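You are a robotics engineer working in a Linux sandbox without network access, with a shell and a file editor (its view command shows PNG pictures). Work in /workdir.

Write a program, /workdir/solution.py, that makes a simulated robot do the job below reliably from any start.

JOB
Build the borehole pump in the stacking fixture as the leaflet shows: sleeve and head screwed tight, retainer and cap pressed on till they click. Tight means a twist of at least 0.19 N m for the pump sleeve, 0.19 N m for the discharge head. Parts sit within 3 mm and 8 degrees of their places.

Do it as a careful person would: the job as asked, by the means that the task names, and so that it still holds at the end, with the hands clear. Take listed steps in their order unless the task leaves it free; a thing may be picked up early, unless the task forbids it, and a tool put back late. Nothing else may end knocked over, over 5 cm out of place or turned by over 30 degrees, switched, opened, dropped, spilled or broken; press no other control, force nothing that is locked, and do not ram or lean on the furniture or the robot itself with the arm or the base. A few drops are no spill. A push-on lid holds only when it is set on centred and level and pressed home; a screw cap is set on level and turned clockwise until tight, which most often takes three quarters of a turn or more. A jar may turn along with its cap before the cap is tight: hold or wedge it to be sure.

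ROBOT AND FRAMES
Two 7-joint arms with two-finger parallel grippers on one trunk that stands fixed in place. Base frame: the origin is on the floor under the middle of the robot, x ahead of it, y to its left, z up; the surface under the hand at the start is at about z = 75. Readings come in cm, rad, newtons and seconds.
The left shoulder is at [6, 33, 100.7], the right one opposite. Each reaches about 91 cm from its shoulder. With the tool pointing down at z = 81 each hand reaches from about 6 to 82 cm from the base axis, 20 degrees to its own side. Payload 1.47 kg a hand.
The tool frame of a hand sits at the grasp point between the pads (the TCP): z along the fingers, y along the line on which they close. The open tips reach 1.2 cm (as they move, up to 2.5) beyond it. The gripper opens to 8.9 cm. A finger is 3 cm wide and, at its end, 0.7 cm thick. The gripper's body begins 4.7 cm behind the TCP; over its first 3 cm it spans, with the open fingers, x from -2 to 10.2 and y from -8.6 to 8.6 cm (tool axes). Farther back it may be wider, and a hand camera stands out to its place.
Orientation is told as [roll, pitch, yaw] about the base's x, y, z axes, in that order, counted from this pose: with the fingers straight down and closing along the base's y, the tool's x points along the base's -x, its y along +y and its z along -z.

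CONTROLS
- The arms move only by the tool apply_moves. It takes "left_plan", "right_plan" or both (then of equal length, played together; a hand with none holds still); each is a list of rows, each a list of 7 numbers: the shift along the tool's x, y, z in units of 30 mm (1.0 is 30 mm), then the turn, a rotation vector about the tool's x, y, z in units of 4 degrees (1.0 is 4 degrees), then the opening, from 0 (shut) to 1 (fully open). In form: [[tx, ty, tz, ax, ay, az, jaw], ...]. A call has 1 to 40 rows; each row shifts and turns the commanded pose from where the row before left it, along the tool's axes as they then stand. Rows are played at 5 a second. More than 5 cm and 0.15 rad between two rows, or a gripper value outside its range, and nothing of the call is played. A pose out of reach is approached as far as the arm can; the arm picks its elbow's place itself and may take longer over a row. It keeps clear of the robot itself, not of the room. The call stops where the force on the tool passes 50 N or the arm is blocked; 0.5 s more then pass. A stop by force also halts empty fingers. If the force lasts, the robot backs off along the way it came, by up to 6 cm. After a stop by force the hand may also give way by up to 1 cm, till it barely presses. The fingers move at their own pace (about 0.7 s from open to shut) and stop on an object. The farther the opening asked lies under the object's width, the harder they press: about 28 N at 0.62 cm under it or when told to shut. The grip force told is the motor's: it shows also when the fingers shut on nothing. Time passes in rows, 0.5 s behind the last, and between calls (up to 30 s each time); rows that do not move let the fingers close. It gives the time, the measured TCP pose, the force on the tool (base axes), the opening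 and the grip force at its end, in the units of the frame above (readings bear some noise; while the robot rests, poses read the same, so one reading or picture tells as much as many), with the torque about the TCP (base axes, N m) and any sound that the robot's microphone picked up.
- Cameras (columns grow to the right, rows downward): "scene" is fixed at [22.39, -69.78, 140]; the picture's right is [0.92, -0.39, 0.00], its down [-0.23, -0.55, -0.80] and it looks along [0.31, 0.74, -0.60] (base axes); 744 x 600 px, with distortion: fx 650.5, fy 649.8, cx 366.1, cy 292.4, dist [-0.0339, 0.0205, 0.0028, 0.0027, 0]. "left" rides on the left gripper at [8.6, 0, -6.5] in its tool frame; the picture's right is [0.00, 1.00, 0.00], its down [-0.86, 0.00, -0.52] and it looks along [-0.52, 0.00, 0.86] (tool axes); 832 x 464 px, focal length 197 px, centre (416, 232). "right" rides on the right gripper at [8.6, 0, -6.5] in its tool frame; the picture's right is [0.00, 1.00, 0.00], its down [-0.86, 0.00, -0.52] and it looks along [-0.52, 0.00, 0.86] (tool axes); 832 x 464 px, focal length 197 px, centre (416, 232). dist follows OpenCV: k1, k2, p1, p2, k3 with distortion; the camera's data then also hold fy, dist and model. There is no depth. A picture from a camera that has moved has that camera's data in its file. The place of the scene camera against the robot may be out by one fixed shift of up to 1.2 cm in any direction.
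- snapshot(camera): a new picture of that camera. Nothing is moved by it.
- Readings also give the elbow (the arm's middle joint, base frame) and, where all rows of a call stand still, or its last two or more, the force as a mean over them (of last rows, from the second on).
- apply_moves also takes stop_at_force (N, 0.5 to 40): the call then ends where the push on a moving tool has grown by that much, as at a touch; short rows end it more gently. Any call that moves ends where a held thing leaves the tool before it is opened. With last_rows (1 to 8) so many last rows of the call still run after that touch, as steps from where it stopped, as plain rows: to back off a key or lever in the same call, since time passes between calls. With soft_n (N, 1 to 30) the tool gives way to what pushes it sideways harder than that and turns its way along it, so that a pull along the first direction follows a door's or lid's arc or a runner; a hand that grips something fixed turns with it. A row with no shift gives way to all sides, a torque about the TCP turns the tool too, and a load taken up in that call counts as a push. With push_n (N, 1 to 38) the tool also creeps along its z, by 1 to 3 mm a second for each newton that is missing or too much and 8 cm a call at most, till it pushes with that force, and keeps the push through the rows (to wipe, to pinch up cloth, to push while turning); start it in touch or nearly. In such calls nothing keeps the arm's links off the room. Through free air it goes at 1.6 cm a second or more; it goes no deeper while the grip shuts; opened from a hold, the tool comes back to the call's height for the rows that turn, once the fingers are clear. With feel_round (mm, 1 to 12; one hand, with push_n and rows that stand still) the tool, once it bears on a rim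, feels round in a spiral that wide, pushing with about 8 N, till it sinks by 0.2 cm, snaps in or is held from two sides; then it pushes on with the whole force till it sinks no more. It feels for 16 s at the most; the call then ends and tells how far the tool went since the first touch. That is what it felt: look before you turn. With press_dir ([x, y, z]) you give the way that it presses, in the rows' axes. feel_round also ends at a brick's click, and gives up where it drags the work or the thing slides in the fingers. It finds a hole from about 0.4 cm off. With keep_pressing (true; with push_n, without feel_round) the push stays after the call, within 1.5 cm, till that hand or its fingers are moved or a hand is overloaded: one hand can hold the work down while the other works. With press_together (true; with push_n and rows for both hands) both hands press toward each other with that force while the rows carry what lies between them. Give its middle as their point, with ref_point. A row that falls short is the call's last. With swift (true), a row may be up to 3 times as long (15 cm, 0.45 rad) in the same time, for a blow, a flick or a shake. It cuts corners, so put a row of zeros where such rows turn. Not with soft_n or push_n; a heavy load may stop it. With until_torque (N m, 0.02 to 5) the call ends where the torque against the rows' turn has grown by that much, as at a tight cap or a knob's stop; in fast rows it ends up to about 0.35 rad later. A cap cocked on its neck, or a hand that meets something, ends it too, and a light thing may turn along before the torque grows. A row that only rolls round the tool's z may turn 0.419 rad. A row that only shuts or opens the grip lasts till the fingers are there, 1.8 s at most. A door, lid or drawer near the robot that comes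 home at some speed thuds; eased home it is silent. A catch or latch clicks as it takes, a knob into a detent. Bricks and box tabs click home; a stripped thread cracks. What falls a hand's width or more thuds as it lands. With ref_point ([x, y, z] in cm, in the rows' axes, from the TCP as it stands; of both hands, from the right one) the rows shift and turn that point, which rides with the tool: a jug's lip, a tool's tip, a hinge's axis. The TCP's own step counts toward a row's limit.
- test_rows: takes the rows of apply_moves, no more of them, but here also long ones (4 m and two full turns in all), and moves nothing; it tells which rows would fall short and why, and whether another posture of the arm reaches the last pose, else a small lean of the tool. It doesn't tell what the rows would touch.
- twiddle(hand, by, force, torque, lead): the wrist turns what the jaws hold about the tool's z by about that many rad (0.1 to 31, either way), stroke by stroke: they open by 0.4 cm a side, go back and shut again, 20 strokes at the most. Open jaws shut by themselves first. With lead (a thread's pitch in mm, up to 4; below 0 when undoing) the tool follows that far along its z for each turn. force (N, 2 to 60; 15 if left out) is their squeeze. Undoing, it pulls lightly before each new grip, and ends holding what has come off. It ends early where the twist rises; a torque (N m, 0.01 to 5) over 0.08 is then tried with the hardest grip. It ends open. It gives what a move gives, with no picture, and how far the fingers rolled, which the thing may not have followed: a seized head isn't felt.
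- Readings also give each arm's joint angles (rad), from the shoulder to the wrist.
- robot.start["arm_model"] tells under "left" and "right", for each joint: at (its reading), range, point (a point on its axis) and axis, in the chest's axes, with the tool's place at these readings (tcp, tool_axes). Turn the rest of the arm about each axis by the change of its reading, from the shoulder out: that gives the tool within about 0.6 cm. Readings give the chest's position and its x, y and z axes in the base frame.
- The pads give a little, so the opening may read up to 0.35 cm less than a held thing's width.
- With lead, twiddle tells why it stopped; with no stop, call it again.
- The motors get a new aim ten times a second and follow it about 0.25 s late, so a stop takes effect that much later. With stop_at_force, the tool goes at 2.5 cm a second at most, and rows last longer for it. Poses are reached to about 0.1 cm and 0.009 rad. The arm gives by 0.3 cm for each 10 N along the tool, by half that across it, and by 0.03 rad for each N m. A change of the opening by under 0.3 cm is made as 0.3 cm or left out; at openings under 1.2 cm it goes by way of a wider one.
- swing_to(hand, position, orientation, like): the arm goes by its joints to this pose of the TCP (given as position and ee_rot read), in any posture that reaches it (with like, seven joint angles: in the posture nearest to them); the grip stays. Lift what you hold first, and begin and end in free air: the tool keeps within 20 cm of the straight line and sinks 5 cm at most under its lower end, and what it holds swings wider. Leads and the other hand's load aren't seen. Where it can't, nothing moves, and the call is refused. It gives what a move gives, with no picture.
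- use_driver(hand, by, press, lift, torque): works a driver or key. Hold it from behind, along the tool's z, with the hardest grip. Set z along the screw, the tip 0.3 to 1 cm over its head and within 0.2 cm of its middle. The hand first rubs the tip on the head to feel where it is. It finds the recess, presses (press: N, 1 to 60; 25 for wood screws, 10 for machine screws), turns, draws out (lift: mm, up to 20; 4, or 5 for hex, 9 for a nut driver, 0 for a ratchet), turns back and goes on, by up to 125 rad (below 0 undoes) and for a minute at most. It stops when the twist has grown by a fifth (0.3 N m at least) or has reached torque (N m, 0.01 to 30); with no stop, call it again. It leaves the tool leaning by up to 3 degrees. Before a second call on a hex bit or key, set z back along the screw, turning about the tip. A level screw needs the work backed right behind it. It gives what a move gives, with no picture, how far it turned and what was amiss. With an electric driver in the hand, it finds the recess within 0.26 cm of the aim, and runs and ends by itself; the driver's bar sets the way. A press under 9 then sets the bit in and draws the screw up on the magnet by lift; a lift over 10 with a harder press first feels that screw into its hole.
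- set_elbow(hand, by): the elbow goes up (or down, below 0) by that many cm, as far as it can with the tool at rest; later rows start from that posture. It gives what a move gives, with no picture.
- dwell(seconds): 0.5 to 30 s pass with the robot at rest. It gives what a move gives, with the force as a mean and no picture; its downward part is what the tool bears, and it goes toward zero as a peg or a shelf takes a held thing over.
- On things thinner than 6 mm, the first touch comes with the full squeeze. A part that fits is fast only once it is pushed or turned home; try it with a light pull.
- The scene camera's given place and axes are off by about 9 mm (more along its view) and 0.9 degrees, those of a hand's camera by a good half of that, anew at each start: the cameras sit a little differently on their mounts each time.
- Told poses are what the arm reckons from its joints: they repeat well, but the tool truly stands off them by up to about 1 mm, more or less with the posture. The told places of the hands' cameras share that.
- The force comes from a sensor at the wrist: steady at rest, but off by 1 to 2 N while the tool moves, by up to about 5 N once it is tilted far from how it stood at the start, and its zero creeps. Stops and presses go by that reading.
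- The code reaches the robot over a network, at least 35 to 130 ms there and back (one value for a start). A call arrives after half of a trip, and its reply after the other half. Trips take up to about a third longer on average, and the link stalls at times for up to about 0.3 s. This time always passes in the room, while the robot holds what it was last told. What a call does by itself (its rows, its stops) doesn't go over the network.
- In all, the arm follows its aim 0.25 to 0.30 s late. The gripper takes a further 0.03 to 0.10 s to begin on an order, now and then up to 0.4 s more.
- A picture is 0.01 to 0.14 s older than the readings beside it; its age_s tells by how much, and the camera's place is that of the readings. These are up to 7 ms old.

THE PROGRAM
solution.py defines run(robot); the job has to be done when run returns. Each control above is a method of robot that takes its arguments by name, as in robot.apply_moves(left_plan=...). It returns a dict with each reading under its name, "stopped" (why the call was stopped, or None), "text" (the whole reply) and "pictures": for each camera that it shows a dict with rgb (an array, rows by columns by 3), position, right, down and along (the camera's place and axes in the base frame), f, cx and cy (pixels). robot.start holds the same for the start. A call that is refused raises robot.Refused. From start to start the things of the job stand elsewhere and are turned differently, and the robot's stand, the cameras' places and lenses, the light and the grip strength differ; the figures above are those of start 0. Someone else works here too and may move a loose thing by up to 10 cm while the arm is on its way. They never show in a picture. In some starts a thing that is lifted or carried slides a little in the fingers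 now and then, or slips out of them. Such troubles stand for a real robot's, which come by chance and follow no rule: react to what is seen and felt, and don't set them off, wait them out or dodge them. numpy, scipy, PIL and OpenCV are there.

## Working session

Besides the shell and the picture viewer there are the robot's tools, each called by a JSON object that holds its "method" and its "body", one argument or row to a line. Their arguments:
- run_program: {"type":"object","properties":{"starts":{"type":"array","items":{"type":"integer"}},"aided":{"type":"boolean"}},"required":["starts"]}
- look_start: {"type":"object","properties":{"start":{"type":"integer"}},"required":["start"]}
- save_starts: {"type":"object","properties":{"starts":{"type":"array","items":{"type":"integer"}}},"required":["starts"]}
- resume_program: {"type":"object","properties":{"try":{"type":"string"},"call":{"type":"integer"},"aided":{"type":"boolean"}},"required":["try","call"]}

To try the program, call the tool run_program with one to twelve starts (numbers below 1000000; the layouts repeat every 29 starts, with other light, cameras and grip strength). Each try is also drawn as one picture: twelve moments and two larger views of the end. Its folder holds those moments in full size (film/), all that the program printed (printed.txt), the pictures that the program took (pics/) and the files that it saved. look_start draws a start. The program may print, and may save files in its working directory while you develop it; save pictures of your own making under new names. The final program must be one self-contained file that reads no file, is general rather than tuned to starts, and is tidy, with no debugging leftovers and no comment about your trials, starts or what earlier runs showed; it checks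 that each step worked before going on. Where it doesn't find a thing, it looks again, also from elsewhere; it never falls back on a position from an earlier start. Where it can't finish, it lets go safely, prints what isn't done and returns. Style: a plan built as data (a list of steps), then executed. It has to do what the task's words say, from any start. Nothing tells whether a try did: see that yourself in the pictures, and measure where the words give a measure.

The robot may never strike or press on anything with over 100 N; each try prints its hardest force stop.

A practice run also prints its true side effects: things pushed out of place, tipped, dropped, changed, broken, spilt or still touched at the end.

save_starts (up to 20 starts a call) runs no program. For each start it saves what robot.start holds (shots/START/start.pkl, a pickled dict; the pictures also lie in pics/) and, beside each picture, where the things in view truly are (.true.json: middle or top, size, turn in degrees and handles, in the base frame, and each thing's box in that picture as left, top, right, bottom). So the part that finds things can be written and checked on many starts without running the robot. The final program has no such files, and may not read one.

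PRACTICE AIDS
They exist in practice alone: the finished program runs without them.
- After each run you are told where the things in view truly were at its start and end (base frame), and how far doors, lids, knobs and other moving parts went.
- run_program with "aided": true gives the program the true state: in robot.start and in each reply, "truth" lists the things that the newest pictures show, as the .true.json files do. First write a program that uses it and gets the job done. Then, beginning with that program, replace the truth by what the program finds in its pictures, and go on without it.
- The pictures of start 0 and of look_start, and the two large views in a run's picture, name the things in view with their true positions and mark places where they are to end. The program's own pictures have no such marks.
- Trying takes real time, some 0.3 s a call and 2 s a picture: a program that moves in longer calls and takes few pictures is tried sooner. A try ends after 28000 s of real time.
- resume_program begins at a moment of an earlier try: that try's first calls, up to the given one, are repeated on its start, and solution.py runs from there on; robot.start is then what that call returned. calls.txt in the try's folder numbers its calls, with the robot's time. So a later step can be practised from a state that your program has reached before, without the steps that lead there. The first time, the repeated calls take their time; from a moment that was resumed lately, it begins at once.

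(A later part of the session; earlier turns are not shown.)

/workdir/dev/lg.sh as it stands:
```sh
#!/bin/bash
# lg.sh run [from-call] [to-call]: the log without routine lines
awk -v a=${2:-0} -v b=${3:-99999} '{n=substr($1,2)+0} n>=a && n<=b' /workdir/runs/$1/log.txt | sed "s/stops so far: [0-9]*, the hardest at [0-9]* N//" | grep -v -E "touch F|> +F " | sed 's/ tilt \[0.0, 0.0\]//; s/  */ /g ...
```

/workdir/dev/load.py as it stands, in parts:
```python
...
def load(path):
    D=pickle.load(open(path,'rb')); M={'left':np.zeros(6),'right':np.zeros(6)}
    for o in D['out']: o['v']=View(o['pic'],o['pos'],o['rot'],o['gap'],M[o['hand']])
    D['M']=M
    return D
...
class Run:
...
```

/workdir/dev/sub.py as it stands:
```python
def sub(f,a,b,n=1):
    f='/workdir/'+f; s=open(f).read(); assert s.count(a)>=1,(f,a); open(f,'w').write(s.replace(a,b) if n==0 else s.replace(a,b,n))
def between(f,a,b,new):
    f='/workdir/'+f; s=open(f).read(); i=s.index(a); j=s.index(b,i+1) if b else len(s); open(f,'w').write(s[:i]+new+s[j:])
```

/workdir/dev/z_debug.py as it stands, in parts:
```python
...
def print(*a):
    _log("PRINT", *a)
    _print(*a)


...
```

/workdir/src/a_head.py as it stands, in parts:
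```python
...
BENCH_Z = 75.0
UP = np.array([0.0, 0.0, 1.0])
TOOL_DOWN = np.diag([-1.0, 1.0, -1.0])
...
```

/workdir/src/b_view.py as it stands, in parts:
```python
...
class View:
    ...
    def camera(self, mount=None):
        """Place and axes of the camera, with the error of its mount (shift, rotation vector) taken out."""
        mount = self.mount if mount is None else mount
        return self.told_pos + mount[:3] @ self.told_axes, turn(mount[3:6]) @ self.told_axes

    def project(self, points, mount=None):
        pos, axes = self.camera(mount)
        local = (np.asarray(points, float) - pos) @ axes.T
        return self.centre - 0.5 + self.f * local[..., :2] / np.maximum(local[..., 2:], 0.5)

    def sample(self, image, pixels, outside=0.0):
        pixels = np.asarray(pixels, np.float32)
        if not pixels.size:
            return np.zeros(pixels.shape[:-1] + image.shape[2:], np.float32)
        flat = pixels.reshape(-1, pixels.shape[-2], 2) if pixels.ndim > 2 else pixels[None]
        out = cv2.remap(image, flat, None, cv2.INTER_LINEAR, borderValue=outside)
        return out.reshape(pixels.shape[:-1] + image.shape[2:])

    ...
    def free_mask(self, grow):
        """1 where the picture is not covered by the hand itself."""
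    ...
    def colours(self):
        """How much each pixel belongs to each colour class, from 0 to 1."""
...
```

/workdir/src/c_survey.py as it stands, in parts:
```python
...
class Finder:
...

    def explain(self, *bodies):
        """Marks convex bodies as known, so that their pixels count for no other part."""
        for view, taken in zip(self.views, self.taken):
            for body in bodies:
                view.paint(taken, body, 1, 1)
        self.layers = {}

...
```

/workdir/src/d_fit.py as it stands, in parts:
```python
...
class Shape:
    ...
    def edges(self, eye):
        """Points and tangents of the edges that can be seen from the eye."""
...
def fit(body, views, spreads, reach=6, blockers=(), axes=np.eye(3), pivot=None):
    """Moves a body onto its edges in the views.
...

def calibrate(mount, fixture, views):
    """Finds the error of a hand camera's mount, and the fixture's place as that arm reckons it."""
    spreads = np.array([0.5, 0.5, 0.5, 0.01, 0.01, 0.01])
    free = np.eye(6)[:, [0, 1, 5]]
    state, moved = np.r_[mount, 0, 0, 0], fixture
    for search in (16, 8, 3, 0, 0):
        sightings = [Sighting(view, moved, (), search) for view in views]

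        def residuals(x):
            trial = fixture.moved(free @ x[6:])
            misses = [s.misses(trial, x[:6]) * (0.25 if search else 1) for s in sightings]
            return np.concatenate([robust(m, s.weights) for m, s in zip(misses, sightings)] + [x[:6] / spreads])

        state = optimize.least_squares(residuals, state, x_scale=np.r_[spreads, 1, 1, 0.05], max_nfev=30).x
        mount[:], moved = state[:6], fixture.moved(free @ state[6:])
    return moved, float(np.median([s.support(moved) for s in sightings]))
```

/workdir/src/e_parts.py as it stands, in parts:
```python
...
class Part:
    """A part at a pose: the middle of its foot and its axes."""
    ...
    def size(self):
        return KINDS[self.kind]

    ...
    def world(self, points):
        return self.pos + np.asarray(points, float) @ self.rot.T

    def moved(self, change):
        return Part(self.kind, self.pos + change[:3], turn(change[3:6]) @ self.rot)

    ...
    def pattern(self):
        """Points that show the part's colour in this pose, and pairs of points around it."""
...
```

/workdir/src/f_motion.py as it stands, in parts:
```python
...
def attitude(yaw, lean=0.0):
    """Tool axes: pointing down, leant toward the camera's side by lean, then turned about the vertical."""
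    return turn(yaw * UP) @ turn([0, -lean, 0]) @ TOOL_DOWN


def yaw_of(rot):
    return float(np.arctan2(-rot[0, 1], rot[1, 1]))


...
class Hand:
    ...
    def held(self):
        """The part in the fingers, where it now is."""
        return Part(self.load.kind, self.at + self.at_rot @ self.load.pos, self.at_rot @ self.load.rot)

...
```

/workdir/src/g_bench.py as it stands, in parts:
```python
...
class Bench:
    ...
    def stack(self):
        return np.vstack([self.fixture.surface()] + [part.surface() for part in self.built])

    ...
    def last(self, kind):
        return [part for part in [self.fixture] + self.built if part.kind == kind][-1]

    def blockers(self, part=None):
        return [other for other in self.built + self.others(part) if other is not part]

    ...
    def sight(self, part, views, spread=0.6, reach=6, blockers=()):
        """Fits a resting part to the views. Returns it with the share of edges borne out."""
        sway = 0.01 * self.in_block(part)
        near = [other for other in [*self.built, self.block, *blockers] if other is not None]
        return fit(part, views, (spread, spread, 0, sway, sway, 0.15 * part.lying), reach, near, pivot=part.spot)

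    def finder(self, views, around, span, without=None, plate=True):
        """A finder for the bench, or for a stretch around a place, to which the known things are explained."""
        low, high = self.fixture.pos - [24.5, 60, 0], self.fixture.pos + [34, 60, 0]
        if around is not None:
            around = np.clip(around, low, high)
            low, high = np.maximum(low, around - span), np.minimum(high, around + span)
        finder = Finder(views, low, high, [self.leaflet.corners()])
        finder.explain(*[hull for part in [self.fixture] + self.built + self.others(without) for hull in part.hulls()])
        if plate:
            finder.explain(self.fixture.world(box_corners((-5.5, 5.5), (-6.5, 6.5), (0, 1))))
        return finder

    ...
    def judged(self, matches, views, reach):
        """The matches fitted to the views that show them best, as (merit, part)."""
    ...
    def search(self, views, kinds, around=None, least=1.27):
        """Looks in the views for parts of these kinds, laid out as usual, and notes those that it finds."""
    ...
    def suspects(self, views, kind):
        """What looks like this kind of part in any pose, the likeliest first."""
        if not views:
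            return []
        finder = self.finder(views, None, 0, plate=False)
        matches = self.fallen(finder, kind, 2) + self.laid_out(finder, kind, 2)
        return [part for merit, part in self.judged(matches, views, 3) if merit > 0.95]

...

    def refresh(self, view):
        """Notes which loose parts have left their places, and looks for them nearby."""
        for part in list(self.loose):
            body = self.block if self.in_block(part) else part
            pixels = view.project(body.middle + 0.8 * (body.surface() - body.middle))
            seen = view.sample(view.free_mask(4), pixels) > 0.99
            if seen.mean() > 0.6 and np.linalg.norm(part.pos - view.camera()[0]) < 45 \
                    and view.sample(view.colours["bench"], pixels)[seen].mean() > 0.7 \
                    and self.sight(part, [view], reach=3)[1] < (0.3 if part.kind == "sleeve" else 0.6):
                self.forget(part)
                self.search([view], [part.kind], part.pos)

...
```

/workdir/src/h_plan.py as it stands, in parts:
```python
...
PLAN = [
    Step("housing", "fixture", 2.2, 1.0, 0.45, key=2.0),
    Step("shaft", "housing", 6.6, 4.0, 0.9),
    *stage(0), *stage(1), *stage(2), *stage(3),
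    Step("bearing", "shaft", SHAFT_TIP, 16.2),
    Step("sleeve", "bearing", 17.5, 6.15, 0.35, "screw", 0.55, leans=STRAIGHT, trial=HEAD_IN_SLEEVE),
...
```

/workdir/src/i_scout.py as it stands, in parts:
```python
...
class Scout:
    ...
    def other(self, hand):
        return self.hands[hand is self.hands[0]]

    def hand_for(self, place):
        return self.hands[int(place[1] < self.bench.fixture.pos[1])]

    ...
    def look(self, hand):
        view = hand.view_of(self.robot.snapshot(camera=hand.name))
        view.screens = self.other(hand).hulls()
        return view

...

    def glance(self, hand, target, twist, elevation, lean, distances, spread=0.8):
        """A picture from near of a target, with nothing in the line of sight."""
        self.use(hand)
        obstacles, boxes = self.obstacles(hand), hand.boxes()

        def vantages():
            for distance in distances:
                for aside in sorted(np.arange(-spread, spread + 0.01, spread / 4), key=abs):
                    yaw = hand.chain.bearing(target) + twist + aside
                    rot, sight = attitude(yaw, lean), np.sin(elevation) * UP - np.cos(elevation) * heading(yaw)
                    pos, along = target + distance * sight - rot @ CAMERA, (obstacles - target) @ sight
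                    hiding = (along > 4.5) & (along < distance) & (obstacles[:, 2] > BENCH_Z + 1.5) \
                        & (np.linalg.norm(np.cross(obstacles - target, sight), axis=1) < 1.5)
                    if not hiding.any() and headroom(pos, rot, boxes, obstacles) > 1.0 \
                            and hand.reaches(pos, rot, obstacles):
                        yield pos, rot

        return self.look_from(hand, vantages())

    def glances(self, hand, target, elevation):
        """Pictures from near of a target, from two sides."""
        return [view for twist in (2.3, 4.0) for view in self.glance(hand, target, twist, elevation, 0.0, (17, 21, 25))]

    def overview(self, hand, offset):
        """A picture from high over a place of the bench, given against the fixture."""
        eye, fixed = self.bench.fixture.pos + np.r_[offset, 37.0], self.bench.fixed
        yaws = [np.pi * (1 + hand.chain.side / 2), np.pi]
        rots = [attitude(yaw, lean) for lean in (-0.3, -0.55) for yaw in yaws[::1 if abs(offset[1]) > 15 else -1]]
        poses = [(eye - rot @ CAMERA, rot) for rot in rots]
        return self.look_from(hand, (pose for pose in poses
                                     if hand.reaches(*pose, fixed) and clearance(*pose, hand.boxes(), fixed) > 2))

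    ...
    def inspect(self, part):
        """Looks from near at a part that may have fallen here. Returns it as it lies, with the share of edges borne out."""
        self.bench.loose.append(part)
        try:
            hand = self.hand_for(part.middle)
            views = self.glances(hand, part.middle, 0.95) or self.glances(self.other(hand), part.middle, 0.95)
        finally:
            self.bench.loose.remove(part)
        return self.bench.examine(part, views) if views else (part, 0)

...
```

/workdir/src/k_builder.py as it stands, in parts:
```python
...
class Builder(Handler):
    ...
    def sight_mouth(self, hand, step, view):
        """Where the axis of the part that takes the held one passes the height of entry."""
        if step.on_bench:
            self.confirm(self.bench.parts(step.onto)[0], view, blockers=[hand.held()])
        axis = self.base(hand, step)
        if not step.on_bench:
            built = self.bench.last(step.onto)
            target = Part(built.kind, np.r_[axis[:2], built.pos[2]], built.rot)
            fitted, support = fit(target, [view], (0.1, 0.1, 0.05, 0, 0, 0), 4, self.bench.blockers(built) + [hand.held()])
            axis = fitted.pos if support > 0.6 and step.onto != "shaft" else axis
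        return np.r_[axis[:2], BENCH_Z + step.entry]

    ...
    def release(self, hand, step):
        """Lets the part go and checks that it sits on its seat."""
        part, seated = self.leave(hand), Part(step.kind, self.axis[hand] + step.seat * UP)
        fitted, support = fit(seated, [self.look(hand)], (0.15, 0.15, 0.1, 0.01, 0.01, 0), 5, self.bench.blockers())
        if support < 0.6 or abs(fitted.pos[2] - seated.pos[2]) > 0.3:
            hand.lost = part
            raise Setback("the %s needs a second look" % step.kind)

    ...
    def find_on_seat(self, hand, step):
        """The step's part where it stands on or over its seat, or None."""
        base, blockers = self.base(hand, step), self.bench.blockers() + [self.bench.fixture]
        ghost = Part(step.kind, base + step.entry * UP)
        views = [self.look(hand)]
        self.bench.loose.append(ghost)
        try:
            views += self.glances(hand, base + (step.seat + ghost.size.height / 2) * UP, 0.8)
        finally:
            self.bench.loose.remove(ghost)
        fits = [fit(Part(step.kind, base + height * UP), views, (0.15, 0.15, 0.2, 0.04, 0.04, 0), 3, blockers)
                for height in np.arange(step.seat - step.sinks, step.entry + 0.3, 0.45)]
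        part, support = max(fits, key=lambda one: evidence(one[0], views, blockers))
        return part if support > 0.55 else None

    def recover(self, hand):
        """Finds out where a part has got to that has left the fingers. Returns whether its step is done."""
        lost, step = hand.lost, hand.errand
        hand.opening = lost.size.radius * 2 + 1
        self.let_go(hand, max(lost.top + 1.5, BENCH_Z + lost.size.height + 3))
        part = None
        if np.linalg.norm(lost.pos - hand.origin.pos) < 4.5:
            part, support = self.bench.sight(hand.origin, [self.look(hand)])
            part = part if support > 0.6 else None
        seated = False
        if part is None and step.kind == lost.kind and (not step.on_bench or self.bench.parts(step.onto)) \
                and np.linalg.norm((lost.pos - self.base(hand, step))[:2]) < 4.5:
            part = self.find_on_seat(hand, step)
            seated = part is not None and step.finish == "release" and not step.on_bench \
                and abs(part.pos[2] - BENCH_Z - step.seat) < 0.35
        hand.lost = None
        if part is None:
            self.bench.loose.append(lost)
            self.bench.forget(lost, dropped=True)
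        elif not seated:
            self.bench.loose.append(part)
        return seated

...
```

```bash
cd /workdir && python3 - <<'E'
exec(open('dev/sub.py').read())
sub('src/k_builder.py','''        if not step.on_bench:
            built''','''        if not step.on_bench and step.onto != "shaft":
            built''')
sub('src/k_builder.py','''axis = fitted.pos if support > 0.6 and step.onto != "shaft" else axis''','''axis = fitted.pos if support > 0.6 else axis''')
sub('src/d_fit.py','''def calibrate(mount''','''def borne_out(body, support, views):
    """Whether the views show a fitted part, by its colour and its edges. Black on black shows few edges."""
    colour, points = body.pattern()[0][0]
    shares = [np.average(view.sample(view.colours[colour], view.project(points)),
                         weights=view.sample(view.free_mask(2), view.project(points)) + 0.01) for view in views]
    return max(shares) > 0.25 and support > (0.4 if colour == "black" else 0.57)


def calibrate(mount''')
between('src/k_builder.py','        fitted, support = fit(seated,','            hand.lost = part','''        views = [self.look(hand)]
        fitted, support = fit(seated, views, (0.15, 0.15, 0.1, 0.01, 0.01, 0), 5, self.bench.blockers())
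        if not borne_out(fitted, support, views) or fitted.pos[2] > seated.pos[2] + 0.3:
''')
sub('src/k_builder.py','return part if support > 0.55 else None','return part if borne_out(part, support, views) else None')
sub('src/k_builder.py','and abs(part.pos[2] - BENCH_Z - step.seat) < 0.35','and part.pos[2] < BENCH_Z + step.seat + 0.35')
# a line of sight is not hidden by the thing looked at
sub('src/i_scout.py','''    def glance(self, hand, target, twist, elevation, lean, distances, spread=0.8):
        """A picture from near of a target, with nothing in the line of sight."""''','''    def glance(self, hand, target, twist, elevation, lean, distances, spread=0.8, size=4.5):
        """A picture from near of a target, with nothing beyond its own size in the line of sight."""''')
sub('src/i_scout.py','hiding = (along > 4.5)','hiding = (along > size)')
between('src/i_scout.py','    def glances(','    def overview','''    def glances(self, hand, part, elevation):
        """Pictures from near of a part that is not among the known things, from two sides."""
        self.bench.loose.append(part)
        try:
            return [view for twist in (2.3, 4.0) for view in self.glance(
                hand, part.middle, twist, elevation, 0.0, (17, 21, 25, 29), size=max(4.5, part.size.height / 2 + 1))]
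        finally:
            self.bench.loose.remove(part)

''')
between('src/i_scout.py','''        self.bench.loose.append(part)
        try:
            hand = self.hand_for''','        return self.bench.examine','''        hand = self.hand_for(part.middle)
        views = self.glances(hand, part, 0.95) or self.glances(self.other(hand), part, 0.95)
''')
between('src/k_builder.py','        ghost = Part(step.kind','        fits = [','''        ghost = Part(step.kind, base + min(step.entry, step.seat + 2) * UP)
        views = [self.look(hand)] + self.glances(hand, ghost, 0.8)
''')
# nothing is looked for beyond the bench's edge, or inside known things
sub('src/c_survey.py','''    def explain(self, *bodies):''','''    def end_at(self, edge):
        """Leaves out what the views show on the robot's side of the bench's edge."""
        for view, free in zip(self.views, self.free):
            eye, axes = view.camera()
            across, down, along = axes @ [eye[2] - BENCH_Z, 0, edge - eye[0]]
            rows, columns = np.indices(free.shape)
            free *= across * (columns - view.centre[0]) + down * (rows - view.centre[1]) + along * view.f > 0

    def explain(self, *bodies):''')
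sub('src/g_bench.py','''        finder.explain(*[hull''','''        finder.end_at(self.fixture.pos[0] - 26)
        finder.explain(*[hull''')
sub('src/g_bench.py','''        return [part for merit, part in self.judged(matches, views, 3) if merit > 0.95]''','''        return [part for merit, part in self.judged(matches, views, 3) if merit > 0.95 and not self.overlaps(part)]''')
sub('src/g_bench.py','''    def refresh(self''','''    def overlaps(self, part):
        """Whether this part would reach deep into the stack."""
        cuts = part.size.sections
        return any(np.linalg.norm(self.stack() - part.world(z * UP), axis=1).min() < 0.4 * r - 0.3 for r, z in cuts)

    def refresh(self''')
E
n=$(grep -n "BUILT retainer" runs/018_start12/log.txt | head -1 | sed 's/.*\[\([0-9]*\) .*/\1/'); W=150 dev/lg.sh 018_start12 $n | grep -v r14 | head -70
```

```text
[366 836s] BUILT retainer
[366 836s] choose right cap [59.8, -26.4, 75.0] tilt 0 yaw 0 spin 180 lean 0.00
[368 840s] fit cap r7 sup 0.94 at [59.93, -26.28, 75.0] d [0.12, 0.17, 0.0]
[371 844s] fit cap r4 sup 0.65 at [59.94, -26.27, 75.0] d [0.01, 0.01, 0.0]
[372 845s] closed gap 4.19 joints [0.1, 0.5, 0.0, 1.9, -0.0, 0.7, 0.1]
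[375 851s] fit cap r3 sup 0.82 at [54.63, -1.93, 100.06] d [-0.06, -0.05, 0.01] tilt [0.2, 0.3]
[375 851s] fit retainer r4 sup 0.88 at [57.8, -0.04, 96.83] d [0.04, 0.04, -0.04]
[375 851s] mouth-axis [0.04, 0.04, 23.65] joints [0.4, 0.4, 0.3, 1.4, -0.1, 1.4, 0.1]
[379 857s] lowered to 23.43 off axis [0.04, 0.07] F [-0.8, -0.5, 0.7] gap 4.19
[380 857s] fit cap r3 sup 0.71 at [57.82, 0.03, 98.45] d [0.02, 0.05, 0.02] tilt [0.5, 0.4]
[380 857s] height 23.68
[384 863s] lowered to 23.16 off axis [0.17, 0.1] F [0.3, 0.4, 2.2] gap 4.19
[388 869s] lowered to 23.19 off axis [-0.04, 0.1] F [1.4, 0.3, 2.4] gap 4.19
[391 873s] lowered to 23.19 off axis [0.1, -0.06] F [0.9, 1.1, 2.4] gap 4.19
[396 879s] lowered to 23.17 off axis [0.14, 0.16] F [0.4, -0.2, 2.2] gap 4.19
[401 885s] lowered to 23.17 off axis [-0.01, -0.03] F [1.4, 0.8, 2.4] gap 4.19
[406 892s] lowered to 23.15 off axis [0.18, 0.11] F [0.0, 0.0, 2.4] gap 4.19
[407 892s] fit cap r3 sup 0.91 at [57.95, 0.02, 98.15] d [0.01, -0.0, -0.01] tilt [-0.3, -0.0]
[407 892s] height 23.15
[411 897s] lowered to 23.18 off axis [0.12, 0.23] F [0.8, -1.0, 1.7] gap 4.19
[416 903s] lowered to 23.15 off axis [0.22, -0.02] F [0.5, 1.5, 2.4] gap 4.19
[420 908s] lowered to 23.17 off axis [-0.05, 0.08] F [1.4, 0.2, 2.1] gap 4.19
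[424 914s] lowered to 23.18 off axis [0.09, -0.03] F [0.8, 0.9, 2.6] gap 4.19
[429 920s] lowered to 23.20 off axis [-0.07, -0.12] F [1.4, 0.8, 2.7] gap 4.19
[433 925s] lowered to 23.17 off axis [-0.08, 0.19] F [1.6, -0.5, 2.6] gap 4.19
[434 925s] fit cap r3 sup 0.87 at [57.68, 0.1, 98.19] d [0.0, -0.01, 0.02] tilt [-0.5, 0.0]
[434 925s] height 23.19
[439 932s] lowered to 23.18 off axis [0.12, -0.1] F [0.5, 1.2, 2.9] gap 4.19
[444 938s] lowered to 23.23 off axis [-0.29, 0.04] F [1.1, 0.5, 2.4] gap 4.19
[448 943s] lowered to 23.18 off axis [0.42, 0.12] F [-1.2, -0.5, 1.7] gap 4.19
[453 949s] lowered to 23.61 off axis [0.27, 0.18] F [0.1, -0.7, 0.5] gap 4.19
[457 953s] lowered to 23.89 off axis [0.39, -0.15] F [-0.1, -0.2, 1.1] gap 4.19
[462 960s] lowered to 23.18 off axis [0.15, 0.13] F [0.6, -0.2, 2.4] gap 4.19
[463 960s] fit cap r3 sup 0.90 at [57.92, 0.04, 98.18] d [0.01, -0.01, -0.0] tilt [-0.4, -0.1]
[463 960s] height 23.18
[467 966s] lowered to 23.18 off axis [0.06, 0.34] F [1.1, -1.3, 2.2] gap 4.19
[471 971s] lowered to 23.19 off axis [0.09, -0.21] F [0.3, 1.3, 2.8] gap 4.19
[475 976s] lowered to 23.18 off axis [-0.04, 0.29] F [1.4, -1.0, 1.3] gap 4.19
[480 983s] lowered to 23.15 off axis [0.25, 0.09] F [-0.7, 0.2, 2.4] gap 4.19
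[484 988s] lowered to 23.19 off axis [-0.12, 0.12] F [1.5, 0.2, 2.7] gap 4.19
[489 992s] PRINT Trying again: the cap does not come to rest on its seat
[491 996s] fit cap r3 sup 0.97 at [52.49, -18.32, 79.32] d [-0.07, -0.01, -0.05] tilt [0.4, 0.3]
[493 1000s] bench touch at 0.24 False
[495 1003s] SET DOWN cap [52.6, -18.3, 75.0] tilt 0 yaw 0
[495 1003s] choose right cap [52.6, -18.3, 75.0] tilt 0 yaw 0 spin 60 lean 0.00
[497 1004s] fit cap r7 sup 0.97 at [52.45, -18.35, 75.0] d [-0.17, -0.06, 0.0]
[500 1009s] fit cap r4 sup 0.67 at [52.45, -18.36, 75.0] d [-0.01, -0.01, 0.0]
[501 1010s] closed gap 4.25 joints [0.2, 0.4, 0.1, 2.2, -0.1, 0.6, 0.1]
[504 1016s] fit cap r3 sup 0.82 at [54.54, -1.98, 100.13] d [-0.04, -0.0, 0.01] tilt [0.3, 0.4]
[504 1016s] fit retainer r4 sup 0.87 at [57.74, -0.04, 96.87] d [-0.02, 0.05, -0.0]
[504 1016s] mouth-axis [-0.02, 0.05, 23.65] joints [0.4, 0.4, 0.3, 1.4, -0.1, 1.4, 0.1]
[509 1024s] lowered to 22.88 off axis [0.01, 0.06] F [-0.9, -1.0, 1.3] gap 4.25
[514 1032s] <apply_moves> heard: snap F [-3.8, -2.9, 28.1] T [-0.16, 0.38, 0.03]
[514 1032s] pressed 28 at [57.72, -0.02, 101.39] F [-2.8, -2.1, 20.5]
[515 1033s] BUILT cap
[515 1033s] PRINT The pump is built.
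[516 1037s] cpu 51 s
```

```bash
cd /workdir && cat > dev/touches.py <<'E'
import re,glob,sys
from collections import defaultdict
out=defaultdict(list)
for d in sorted(sum((glob.glob('/workdir/runs/%s_start*'%a) for a in sys.argv[2:]),[])):
    cur=[]
    for l in open(d+'/log.txt'):
        m=re.search(r'lowered to (\S+)',l)
        if m: cur.append(m[1])
        m=re.search(r'  height (\S+)',l)
        if m: cur.append('(%s)'%m[1])
        if 'PRINT Try' in l: cur.append('!')
        if 'TRIAL' in l: cur=[]
        m=re.search(r'BUILT (\w+)',l)
        if m: out[m[1]].append(d.split('/')[-1]+' '+' '.join(cur)); cur=[]
for k in sys.argv[1].split(','):
    print('==',k)
    for x in out[k]:
        if k not in('impeller','diffuser') or x.count(' ')>1: print('  ',x[:200])
E
python3 dev/touches.py cap,retainer,poppet,head,sleeve,bearing,impeller,diffuser,shaft,housing 018
```

```text
== cap
   018_start1 22.86
   018_start11 22.86
   018_start12 23.43 (23.68) 23.16 23.19 23.19 23.17 23.17 23.15 (23.15) 23.18 23.15 23.17 23.18 23.20 23.17 (23.19) 23.18 23.23 23.18 23.61 23.89 23.18 (23.18) 23.18 23.19 23.18 23.15 23.19 ! 22.88
   018_start2 23.45 (23.44) 22.84
   018_start3 22.84
   018_start5 22.86
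   018_start8 22.87
== retainer
   018_start1 22.08
   018_start11 23.10 (23.14) 23.13 22.39 22.04
   018_start12 21.97
   018_start2 22.20
   018_start3 22.00
   018_start5 23.06 (23.07) 21.93
   018_start8 22.98 (22.99) 21.99
== poppet
   018_start1 20.22
   018_start11 19.79
   018_start12 19.68
   018_start2 19.76
   018_start3 20.47
   018_start5 20.48
   018_start8 19.80
== head
   018_start1 18.05
   018_start11 17.93
   018_start12 17.94
   018_start2 ! 17.87
   018_start3 17.94
   018_start5 18.01
   018_start8 17.94
== sleeve
   018_start1 6.01
   018_start11 6.16
   018_start12 6.07
   018_start2 6.09
   018_start3 6.08
   018_start5 6.05
   018_start8 6.04
== bearing
   018_start1 16.25
   018_start11 ! 16.27
   018_start12 16.25
   018_start2 16.25
   018_start3 16.25
   018_start4 16.24
   018_start5 16.26
   018_start8 16.27
== impeller
   018_start1 15.98 (15.94) 15.97 6.55
   018_start12 16.04 (16.00) 15.98 15.96 6.61
   018_start4 16.11 (16.24) 16.20 16.21 14.51 6.87
   018_start5 6.16 (6.20)
== diffuser
   018_start1 11.47 !
   018_start11 13.71 !
   018_start2 13.71 !
   018_start3 11.27 !
   018_start3 13.69 !
   018_start4 ! 6.60
   018_start5 13.85 !
   018_start8 8.85 !
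   018_start8 11.38 !
   018_start8 13.76 !
== shaft
   018_start1 4.06
   018_start11 5.85 (5.84) 5.84 3.34
   018_start12 3.99
   018_start2 3.97
   018_start3 4.08
   018_start4 3.99
   018_start5 3.96
   018_start8 3.97
== housing
   018_start1 1.88 (1.96) 2.03 1.96 1.93 1.07
   018_start11 1.94 (1.91) 2.02 2.00 1.07
   018_start12 1.95 (1.96) 2.03 1.98 1.96 1.02
   018_start2 1.02
   018_start3 1.95 (1.98) 1.99 1.92 1.09
   018_start4 2.03 (2.01) 2.00 1.99 1.98 1.07
   018_start5 1.98 (1.96) 1.98 1.94 2.02 2.02 1.95 2.07 (2.07) 1.83 1.84 1.03
   018_start8 2.04 (2.03) 1.08
```

```bash
cd /workdir && python3 - <<'E'
exec(open('/workdir/dev/load.py').read())
r=Run('018_start12')
for i in list(range(370,392))+[406,407,433,434,489,490,491,492,493,494,501,504,508,509,510]:
    n,kw,rep=r.R[i]
    c=[t['centre'] for t in rep.get('truth') or [] if 'cap' in t['name']]
    print(i,n,rep.get('right_position'),rep.get('right_force'),c)
E
grep -A3 "^\[380" runs/018_start12/log.txt | head -5; W=150 dev/lg.sh 018_start11 85 125 | grep -v r14; W=150 dev/lg.sh 018_start5 | grep -B6 -A6 "6.16"
```

```text
370 apply_moves [59.88, -26.46, 77.44] [0.1, -0.1, 0.1] [[60.2, -26.3, 75.6]]
371 snapshot None None [[60.2, -26.3, 75.6]]
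372 apply_moves [59.88, -26.47, 77.45] [0.0, -0.2, 0.1] [[60.2, -26.5, 75.7]]
373 apply_moves [59.89, -26.44, 80.5] [0.3, -0.1, 0.0] [[60.2, -26.5, 78.8]]
374 apply_moves [54.63, -1.9, 102.5] [0.0, 0.0, -0.1] [[54.9, -1.8, 100.8]]
375 snapshot None None [[54.9, -1.8, 100.8]]
376 apply_moves [57.77, -0.08, 102.43] [0.1, 0.1, 0.1] [[58.0, 0.0, 100.7]]
377 apply_moves [57.71, -0.16, 101.37] [0.1, 0.0, 0.1] [[58.0, -0.1, 99.6]]
378 apply_moves [57.82, 0.0, 101.56] [0.3, -0.1, -0.1] [[58.1, 0.1, 99.8]]
379 apply_moves [57.81, 0.02, 100.87] [-0.8, -0.5, 0.7] [[58.1, 0.1, 99.1]]
380 snapshot None None [[58.1, 0.1, 99.1]]
381 apply_moves [57.8, 0.02, 101.31] [0.4, 0.0, 0.0] [[58.1, 0.1, 99.6]]
382 apply_moves [57.57, -0.18, 101.29] [0.2, 0.0, 0.1] [[57.8, -0.1, 99.6]]
383 apply_moves [57.65, -0.1, 101.31] [0.4, 0.0, -0.2] [[57.8, -0.1, 99.6]]
384 apply_moves [57.78, -0.05, 100.36] [0.3, 0.4, 2.2] [[58.0, 0.0, 98.6]]
385 apply_moves [57.71, -0.1, 100.58] [1.0, 0.8, -0.5] [[57.9, -0.1, 98.8]]
386 apply_moves [57.54, -0.18, 100.62] [1.5, 0.7, 0.7] [[57.7, -0.1, 98.9]]
387 apply_moves [57.64, -0.06, 100.85] [1.2, 0.0, 0.5] [[57.8, 0.0, 99.1]]
388 apply_moves [57.57, -0.06, 100.39] [1.4, 0.3, 2.4] [[57.8, 0.0, 98.6]]
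389 apply_moves [57.54, -0.08, 100.61] [1.2, 0.2, -0.6] [[57.7, 0.0, 98.9]]
390 apply_moves [57.66, -0.23, 100.65] [0.8, 0.8, 0.1] [[57.9, -0.2, 98.9]]
391 apply_moves [57.71, -0.21, 100.39] [0.9, 1.1, 2.4] [[57.9, -0.2, 98.6]]
406 apply_moves [57.8, -0.05, 100.35] [0.0, 0.0, 2.4] [[58.0, 0.0, 98.6]]
407 snapshot None None [[58.0, 0.0, 98.6]]
433 apply_moves [57.52, 0.03, 100.37] [1.6, -0.5, 2.6] [[57.7, 0.1, 98.6]]
434 snapshot None None [[57.7, 0.1, 98.6]]
489 apply_moves [57.7, -0.11, 102.61] [-0.2, -0.1, 0.2] [[57.9, -0.1, 100.9]]
490 apply_moves [52.42, -18.32, 81.56] [0.0, -0.1, 0.4] [[52.6, -18.3, 79.8]]
491 snapshot None None [[52.6, -18.3, 79.8]]
492 apply_moves [52.43, -18.36, 78.53] [0.0, -0.2, 0.4] [[52.7, -18.3, 76.8]]
493 apply_moves [52.53, -18.3, 77.49] [0.2, -0.1, 0.3] [[52.7, -18.3, 75.7]]
494 apply_moves [52.53, -18.3, 77.49] [0.0, -0.1, 0.2] [[52.7, -18.3, 75.6]]
501 apply_moves [52.29, -18.56, 77.57] [0.2, -0.2, 0.3] [[52.8, -18.5, 75.7]]
504 snapshot None None [[54.8, -1.9, 100.8]]
508 apply_moves [57.55, -0.14, 101.69] [0.2, 0.0, 0.0] [[58.0, 0.1, 99.8]]
509 apply_moves [57.63, -0.12, 100.44] [-0.9, -1.0, 1.3] [[58.1, 0.1, 98.6]]
510 apply_moves [57.63, -0.12, 100.44] [0.0, -0.1, 0.1] [[58.0, 0.1, 98.6]]
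[380 857s]     fit cap r3 sup 0.71 at [57.82, 0.03, 98.45] d [0.02, 0.05, 0.02] tilt [0.5, 0.4]
[380 857s]     fit cap r14 sup 0.85 at [58.04, 0.14, 98.68] d [0.24, 0.15, 0.25] tilt [-2.4, -1.2]
[380 857s]   height 23.68
[384 863s]   <apply_moves> stopped in row 13 (right hand): touch F [0.3, 0.4, 2.2] T [0.05, 0.0, 0.0]
[384 863s]   lowered to 23.16 off axis [0.17, 0.1] F [0.3, 0.4, 2.2] gap 4.19
[88 175s] lowered to 3.34 off axis [0.17, -0.13] F [-0.2, 0.2, -0.2] gap 0.81
[91 178s] fit shaft r5 sup 0.68 at [48.17, -0.15, 78.99] d [0.19, -0.11, -0.01] tilt [-0.7, 0.3]
[91 178s] BUILT shaft
[91 178s] choose left impeller [70.6, 29.9, 75.0] tilt 0 yaw 0 spin 135 lean -0.60
[93 183s] fit impeller r7 sup 0.97 at [70.52, 29.84, 75.0] d [-0.11, -0.05, 0.0]
[96 187s] fit impeller r4 sup 0.76 at [70.5, 29.89, 75.0] d [-0.02, 0.05, 0.0]
[96 187s] bore_angle 26.7
[97 188s] closed gap 1.56 joints [-0.5, 0.7, 0.6, 1.9, 0.4, 0.3, -1.3]
[100 194s] fit impeller r3 sup 0.80 at [47.83, 3.32, 94.42] d [0.0, -0.02, 0.02] tilt [-0.1, 0.0]
[100 194s] fit shaft r4 sup 0.79 at [47.96, 0.14, 79.0] d [-0.02, 0.18, 0.0]
[100 194s] mouth-axis [0.0, 0.0, 17.8] joints [-0.6, -0.1, 1.0, 2.2, 0.8, 0.9, -1.6]
[106 210s] lowered to 6.62 off axis [0.04, -0.03] F [-0.4, -0.2, 0.2] gap 1.56
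[109 214s] fit impeller r5 sup 0.93 at [47.97, -0.11, 81.56] d [-0.02, -0.06, -0.04] tilt [0.1, -0.4]
[109 214s] BUILT impeller
[109 214s] choose right diffuser [43.4, -29.8, 75.0] tilt 0 yaw 0 spin 150 lean -0.60
[113 224s] fit diffuser r7 sup 0.89 at [43.38, -29.72, 75.0] d [-0.06, 0.07, 0.0]
[116 229s] fit diffuser r4 sup 0.94 at [43.38, -29.72, 75.0] d [0.0, 0.0, 0.0]
[117 231s] closed gap 4.80 joints [-0.5, 0.0, 0.6, 2.7, -1.8, 0.4, 2.4]
[120 237s] fit diffuser r3 sup 0.96 at [46.89, -3.5, 94.22] d [-0.09, -0.14, -0.0] tilt [0.6, 1.5]
[120 237s] fit shaft r4 sup 0.57 at [47.81, 0.01, 79.0] d [-0.13, -0.01, 0.0]
[120 237s] mouth-axis [0.0, 0.0, 17.8] joints [1.8, -0.5, -1.2, 2.4, -0.0, 0.5, -0.8]
[125 252s] lowered to 6.63 off axis [0.13, 0.04] F [0.0, 0.0, 0.4] gap 4.80
[117 210s] bore_angle -25.5
[118 211s] closed gap 1.59 joints [0.6, 0.4, -0.8, 2.3, 1.6, 0.6, -2.0]
[121 216s] fit impeller r3 sup 0.68 at [61.56, 8.33, 94.43] d [0.04, 0.06, 0.08] tilt [-0.1, 0.2]
[121 216s] fit impeller r14 sup 0.82 at [61.54, 8.33, 93.88] d [0.01, 0.05, -0.47] tilt [-0.4, 0.8]
[121 216s] fit shaft r4 sup 0.66 at [63.07, 4.96, 79.0] d [0.06, -0.11, -0.0]
[121 216s] mouth-axis [0.0, 0.0, 17.8] joints [0.9, 0.2, -0.7, 1.9, 0.9, 0.8, -1.4]
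[127 233s] lowered to 6.16 off axis [0.04, 0.03] F [-1.2, 0.1, 3.5] gap 1.59
[128 233s] fit impeller r3 sup 0.91 at [63.08, 5.18, 81.2] d [0.03, 0.07, 0.04] tilt [-0.1, 0.5]
[128 233s] fit impeller r14 sup 0.97 at [63.05, 5.14, 81.81] d [-0.0, 0.04, 0.64] tilt [0.3, -0.3]
[128 233s] height 6.20
[131 237s] fit impeller r5 sup 0.95 at [63.05, 5.14, 81.59] d [0.04, 0.06, -0.01] tilt [0.3, -0.3]
[131 237s] BUILT impeller
[131 237s] choose left diffuser [51.3, -0.5, 75.0] tilt 0 yaw 0 spin 180 lean -0.60
```

```bash
cd /workdir && cat > dev/slides.py <<'E'
exec(open('/workdir/dev/load.py').read())
for d in sorted(sum((glob.glob('/workdir/runs/%s_start*'%a) for a in sys.argv[1:]),[])):
    r=Run(d.split('/')[-1]); last={}
    for i,(n,kw,rep) in enumerate(r.R):
        if isinstance(rep,str) or n!='apply_moves' or not rep.get('truth'): continue
        h='left' if 'left_plan' in kw else 'right'
        if kw[h+'_plan'][-1][6]>0 or rep[h+'_finger_gap']<0.5: last.pop(h,None); continue
        pos=np.array(rep[h+'_position']); rot=Rotation.from_euler('xyz',rep[h+'_ee_rot']).as_matrix()@TOOL_DOWN
        t=min(rep['truth'],key=lambda t:np.linalg.norm(t['centre']-pos) if h not in last else t['name']!=last[h][0] or np.linalg.norm(pos+rot@last[h][1]-t['centre'])/10)
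        loc=(t['centre']-pos)@rot
        if h in last and last[h][0]==t['name'] and 0.27<np.linalg.norm(loc-last[h][1])<3:
            print(d[-11:],i,t['name'].split()[-1],'d',(loc-last[h][1]).round(2),'down in tool',(-rot[2]).round(2),'was',last[h][2].round(2),'touch' if rep['stopped'] else '','z %.1f'%pos[2],'gap',rep[h+'_finger_gap'])
        last[h]=(t['name'],loc,-rot[2])
E
python3 dev/slides.py 018 | grep -v touch | cut -c1-150 | head -70
```

```text
018_start11 72 shaft d [-0.06  0.05  2.5 ] down in tool [-0.01 -0.01  1.  ] was [-0.01 -0.    1.  ]  z 90.7 gap 0.81
018_start11 288 head d [-0.03 -0.02  0.5 ] down in tool [-0.01  0.    1.  ] was [-0.  0.  1.]  z 95.7 gap 4.0
/018_start2 176 diffuser d [-0.05 -0.03  0.51] down in tool [0.   0.01 1.  ] was [0. 0. 1.]  z 97.0 gap 4.76
/018_start2 334 sleeve d [0.23 0.13 0.34] down in tool [0.55 0.   0.83] was [-0.83 -0.    0.55]  z 82.0 gap 5.4
/018_start4 35 sleeve d [-0.3  -0.01  0.06] down in tool [-0.87 -0.05  0.49] was [ 0.5  -0.    0.87]  z 96.7 gap 5.4
```

```bash
cd /workdir; ls runs | sed 's/_start.*//' | uniq -c | tr '\n' ' '; python3 dev/slides.py 012 013 014 015 016 017 2>&1| cut -c1-150 | head -50; grep -h -B1 "r14" runs/018_start*/log.txt | python3 -c "
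import sys,re
L=[l for l in sys.stdin if 'sup' in l]
for a,b in zip(L[::2],L[1::2]):
    sa,sb=[float(re.search(r'sup (\S+)',x)[1]) for x in (a,b)]
    if sb>sa+0.08: print(sa,b.strip()[:130])
"
```

```text
      1 002       1 004       1 005       1 006       3 007       3 008       2 009       2 010       1 011      10 012       1 013       1 014       2 015       8 016       8 017       8 018 /012_start2 34 sleeve d [-0.58 -0.05  0.44] down in tool [-0.71 -0.    0.71] was [-0.71 -0.    0.71]  z 81.0 gap 5.44
/012_start2 35 sleeve d [-0.82  0.04  0.17] down in tool [ 0.7  -0.    0.71] was [-0.71 -0.    0.71]  z 88.6 gap 5.44
/012_start2 342 diffuser d [ 0.02 -0.06  0.64] down in tool [0.01 0.   1.  ] was [ 0. -0.  1.]  z 97.1 gap 4.76
/012_start6 38 sleeve d [ 0.65 -0.   -0.06] down in tool [-0.97 -0.01  0.23] was [-0.97  0.    0.25]  z 86.8 gap 5.38
/012_start6 39 sleeve d [ 0.35 -0.01 -0.01] down in tool [-0.97 -0.01  0.23] was [-0.97 -0.01  0.23]  z 86.5 gap 5.38
/012_start6 40 sleeve d [ 0.29 -0.05  0.06] down in tool [-0.97 -0.01  0.24] was [-0.97 -0.01  0.23] touch z 86.3 gap 5.41
/012_start6 169 sleeve d [-0.46 -0.05  0.16] down in tool [-0.87  0.01  0.5 ] was [-0.87  0.01  0.5 ]  z 86.8 gap 5.41
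/012_start7 133 impeller d [-0.26  0.03  0.12] down in tool [-0.5  -0.    0.87] was [-0.49  0.    0.87]  z 98.4 gap 1.56
/012_start7 381 retainer d [-0.   -0.06 -0.32] down in tool [-0.03 -0.    1.  ] was [-0.01 -0.    1.  ]  z 99.9 gap 3.59
/012_start8 234 sleeve d [-0.25  0.03  0.15] down in tool [ 0.71 -0.    0.7 ] was [-0.7   0.    0.71]  z 88.8 gap 5.45
/012_start8 310 retainer d [-0.08  0.06 -0.31] down in tool [-0.01 -0.    1.  ] was [ 0.01 -0.01  1.  ]  z 99.9 gap 3.56
Traceback (most recent call last):
  File "/workdir/dev/slides.py", line 3, in <module>
    r=Run(d.split('/')[-1]); last={}
  File "<string>", line 37, in __init__
FileNotFoundError: [Errno 2] No such file or directory: '/workdir/runs/013_start5/replies.pkl'
0.57 [349 807s]     fit poppet r14 sup 0.82 at [50.6, 12.68, 99.45] d [0.06, 0.12, 0.42] tilt [3.0, 2.9]
0.87 [365 838s]     fit retainer r14 sup 0.96 at [49.75, 15.96, 99.55] d [0.13, 0.06, 0.02] tilt [-3.5, 0.8]
0.56 [289 568s]     fit head r14 sup 0.77 at [41.04, -14.8, 89.69] d [-0.02, -0.01, -0.39] tilt [-0.1, -0.2]
0.71 [380 857s]     fit cap r14 sup 0.85 at [58.04, 0.14, 98.68] d [0.24, 0.15, 0.25] tilt [-2.4, -1.2]
0.47 [177 356s]     fit diffuser r14 sup 0.83 at [40.37, 2.54, 93.8] d [0.0, -0.02, -0.58] tilt [-1.3, -1.6]
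0.74 [409 950s]     fit poppet r14 sup 0.83 at [40.46, 2.53, 99.11] d [-0.02, -0.04, 0.09] tilt [-0.6, -0.6]
0.61 [305 589s]     fit sleeve r14 sup 0.74 at [28.12, 11.88, 79.18] d [0.16, -0.05, 0.12] tilt [0.4, -0.1]
0.65 [354 846s]     fit poppet r14 sup 0.81 at [40.71, -2.42, 99.69] d [0.1, 0.04, 0.61] tilt [3.1, 3.0]
0.35 [37 110s]     fit sleeve r14 sup 0.62 at [52.05, -2.13, 79.27] d [-2.13, -0.1, 0.15] tilt [7.5, 2.4]
0.65 [113 252s]     fit impeller r14 sup 0.75 at [63.19, 9.95, 91.24] d [0.09, -0.06, 0.13] tilt [-1.7, 2.8]
0.68 [121 216s]     fit impeller r14 sup 0.82 at [61.54, 8.33, 93.88] d [0.01, 0.05, -0.47] tilt [-0.4, 0.8]
0.66 [393 923s]     fit poppet r14 sup 0.79 at [59.82, 3.5, 99.38] d [0.11, 0.01, 0.47] tilt [3.9, 2.3]
```

```bash
cd /workdir && cat > dev/t_load.py <<'E'
exec(open('/workdir/dev/load.py').read())
from collections import defaultdict
res=defaultdict(list)
for d in sorted(glob.glob('runs/%s_start*'%sys.argv[1])):
    r=Run(d.split('/')[-1]); k=0; seen=set(); fresh=False
    for l in r.log:
        if 'BUILT' in l: k+=1
        if 'closed gap' in l: fresh=True
        m=re.match(r'\[(\d+) .*fit (\w+) r3 sup (\S+) at (\[.*?\]) d (\[.*?\]) tilt (\[.*?\])',l)
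        if not m or not fresh or r.R[int(m[1])][0]!='snapshot' or np.abs(eval(m[6])).max()>3 or eval(m[4])[2]<77: continue
        fresh=False
        v=r.view(int(m[1])); ax=r.axis[v.hand]; held=Part(m[2],np.array(eval(m[4]))-eval(m[5]))
        blockers=[Part(s.kind,ax+(s.seat-s.sinks)*UP) for s in PLAN[:k]]
        frame=dict(axes=v.tool_rot,pivot=v.tool_pos+v.tool_rot[:,2])
        out=[fit(held.moved(np.r_[0,0,-s,0,0,0]),[v],(0.12,0.06,0.1,0.004,0.02,0.004),3,blockers,**frame) for s in (0,0.3,0.6,-0.45)]
        sup=np.array([o[1] for o in out]); dz=np.array([o[0].pos[2]-held.pos[2] for o in out])
        res[m[2]].append(sup[0])
        if sup[1:].max()>sup[0]+0.04: print(d[-11:],m[1],m[2],sup.round(2),dz.round(2))
for k in res: print(k,np.sort(res[k]).round(2)[:8])
E
python3 dev/t_load.py 018
```

```text
/018_start1 88 shaft [0.79 0.88 0.81 0.8 ] [ 0.08 -0.23 -0.5   0.48]
/018_start1 105 impeller [0.67 0.63 0.56 0.72] [ 0.04 -0.16 -0.54  0.28]
/018_start1 150 impeller [0.72 0.66 0.6  0.79] [ 0.2  -0.34 -0.54  0.41]
/018_start1 168 diffuser [0.89 0.95 0.77 0.94] [ 0.09  0.09 -0.42  0.13]
/018_start1 349 poppet [0.57 0.65 0.65 0.59] [-0.04 -0.31 -0.58  0.36]
018_start11 289 head [0.79 0.76 0.84 0.51] [-0.23 -0.4  -0.47  0.39]
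018_start12 251 diffuser [0.77 0.88 0.36 0.62] [ 0.1  -0.1  -0.7   0.37]
018_start12 375 cap [0.81 0.81 0.42 0.86] [ 0.01 -0.06 -0.75  0.27]
/018_start2 177 diffuser [0.46 0.86 0.83 0.33] [-0.12 -0.55 -0.59  0.35]
/018_start2 409 poppet [0.78 0.79 0.79 0.83] [-0.   -0.33 -0.6   0.41]
/018_start2 426 retainer [0.88 0.94 0.93 0.85] [-0.01 -0.08 -0.14  0.08]
/018_start3 305 sleeve [0.6  0.66 0.47 0.68] [ 0.01 -0.11 -0.42  0.33]
/018_start3 354 poppet [0.62 0.63 0.68 0.65] [ 0.02 -0.3  -0.57  0.39]
/018_start4 37 sleeve [0.2  0.33 0.34 0.23] [-0.16 -0.36 -0.7   0.39]
/018_start4 232 diffuser [0.78 0.86 0.85 0.78] [ 0.05 -0.27 -0.31  0.09]
/018_start5 121 impeller [0.68 0.73 0.77 0.7 ] [ 0.08 -0.35 -0.53  0.45]
/018_start8 71 impeller [0.78 0.68 0.73 0.85] [ 0.2  -0.22 -0.42  0.34]
sleeve [0.2  0.6  0.64 0.64 0.73 0.75 0.76 0.78]
housing [0.76 0.86 0.87 0.9  0.91 0.92 0.93 0.97]
shaft [0.75 0.79 0.79 0.83 0.83 0.85 0.87 0.92]
impeller [0.67 0.68 0.72 0.73 0.75 0.75 0.77 0.78]
diffuser [0.46 0.74 0.77 0.77 0.78 0.78 0.8  0.81]
bearing [0.92 0.92 0.93 0.93 0.93 0.94 0.94 0.95]
head [0.66 0.75 0.75 0.76 0.79 0.79 0.79 0.8 ]
poppet [0.57 0.62 0.65 0.69 0.75 0.78 0.85]
retainer [0.82 0.86 0.86 0.86 0.87 0.88 0.88 0.98]
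cap [0.76 0.81 0.81 0.82 0.83 0.84 0.87 0.89]
```

```bash
cd /workdir && python3 - <<'E'
s=open('dev/t_load.py').read()
i=s.index("        out=[fit(")
s=s[:i]+'''        near=fit(held,[v],(0.12,0.06,0.1,0.004,0.02,0.004),3,blockers,**frame)
        frame['axes']=attitude(yaw_of(v.tool_rot))
        slid=fit(held.moved(np.r_[0,0,-0.3,0,0,0]),[v],(0.03,0.06,0.4,0.004,0.01,0.004),8,blockers,**frame)
        dz=slid[0].pos[2]-held.pos[2]
        res[m[2]].append(dz)
        if abs(dz)>0.2: print(d[-11:],m[1],m[2],'near %.2f slid %.2f dz %.2f'%(near[1],slid[1],dz))
for k in res: print(k,np.percentile(res[k],[0,10,50,90,100]).round(2))
'''
open('dev/t_load.py','w').write(s)
E
python3 dev/t_load.py 018
```

```text
/018_start1 150 impeller near 0.72 slid 0.65 dz -0.48
/018_start1 349 poppet near 0.57 slid 0.73 dz -0.43
018_start11 289 head near 0.79 slid 0.77 dz -0.42
018_start12 93 shaft near 0.83 slid 0.85 dz -0.28
/018_start2 69 shaft near 0.75 slid 0.74 dz -0.30
/018_start2 141 diffuser near 0.87 slid 0.68 dz -0.21
/018_start2 177 diffuser near 0.46 slid 0.76 dz -0.51
/018_start2 350 sleeve near 0.84 slid 0.63 dz -0.20
/018_start3 159 impeller near 0.90 slid 0.76 dz -0.24
/018_start4 37 sleeve near 0.20 slid 0.40 dz -0.64
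/018_start4 90 shaft near 0.92 slid 0.88 dz -0.21
/018_start4 196 diffuser near 0.99 slid 0.77 dz -0.45
/018_start4 232 diffuser near 0.78 slid 0.85 dz -0.22
/018_start5 105 shaft near 0.85 slid 0.82 dz -0.22
/018_start5 121 impeller near 0.68 slid 0.68 dz -0.34
/018_start8 56 shaft near 0.79 slid 0.77 dz -0.26
/018_start8 71 impeller near 0.78 slid 0.68 dz -0.20
/018_start8 105 impeller near 0.75 slid 0.71 dz -0.30
sleeve [-0.64 -0.16 -0.02  0.07  0.14]
housing [-0.04 -0.01  0.05  0.09  0.1 ]
shaft [-0.3  -0.29 -0.21 -0.14 -0.13]
impeller [-0.48 -0.24 -0.02  0.13  0.15]
diffuser [-0.51 -0.21 -0.06  0.02  0.08]
bearing [0.02 0.03 0.08 0.11 0.14]
head [-0.42 -0.06 -0.01  0.03  0.04]
poppet [-0.43 -0.24 -0.01  0.06  0.09]
retainer [-0.05 -0.04 -0.    0.07  0.07]
cap [-0.04 -0.02  0.03  0.09  0.14]
```

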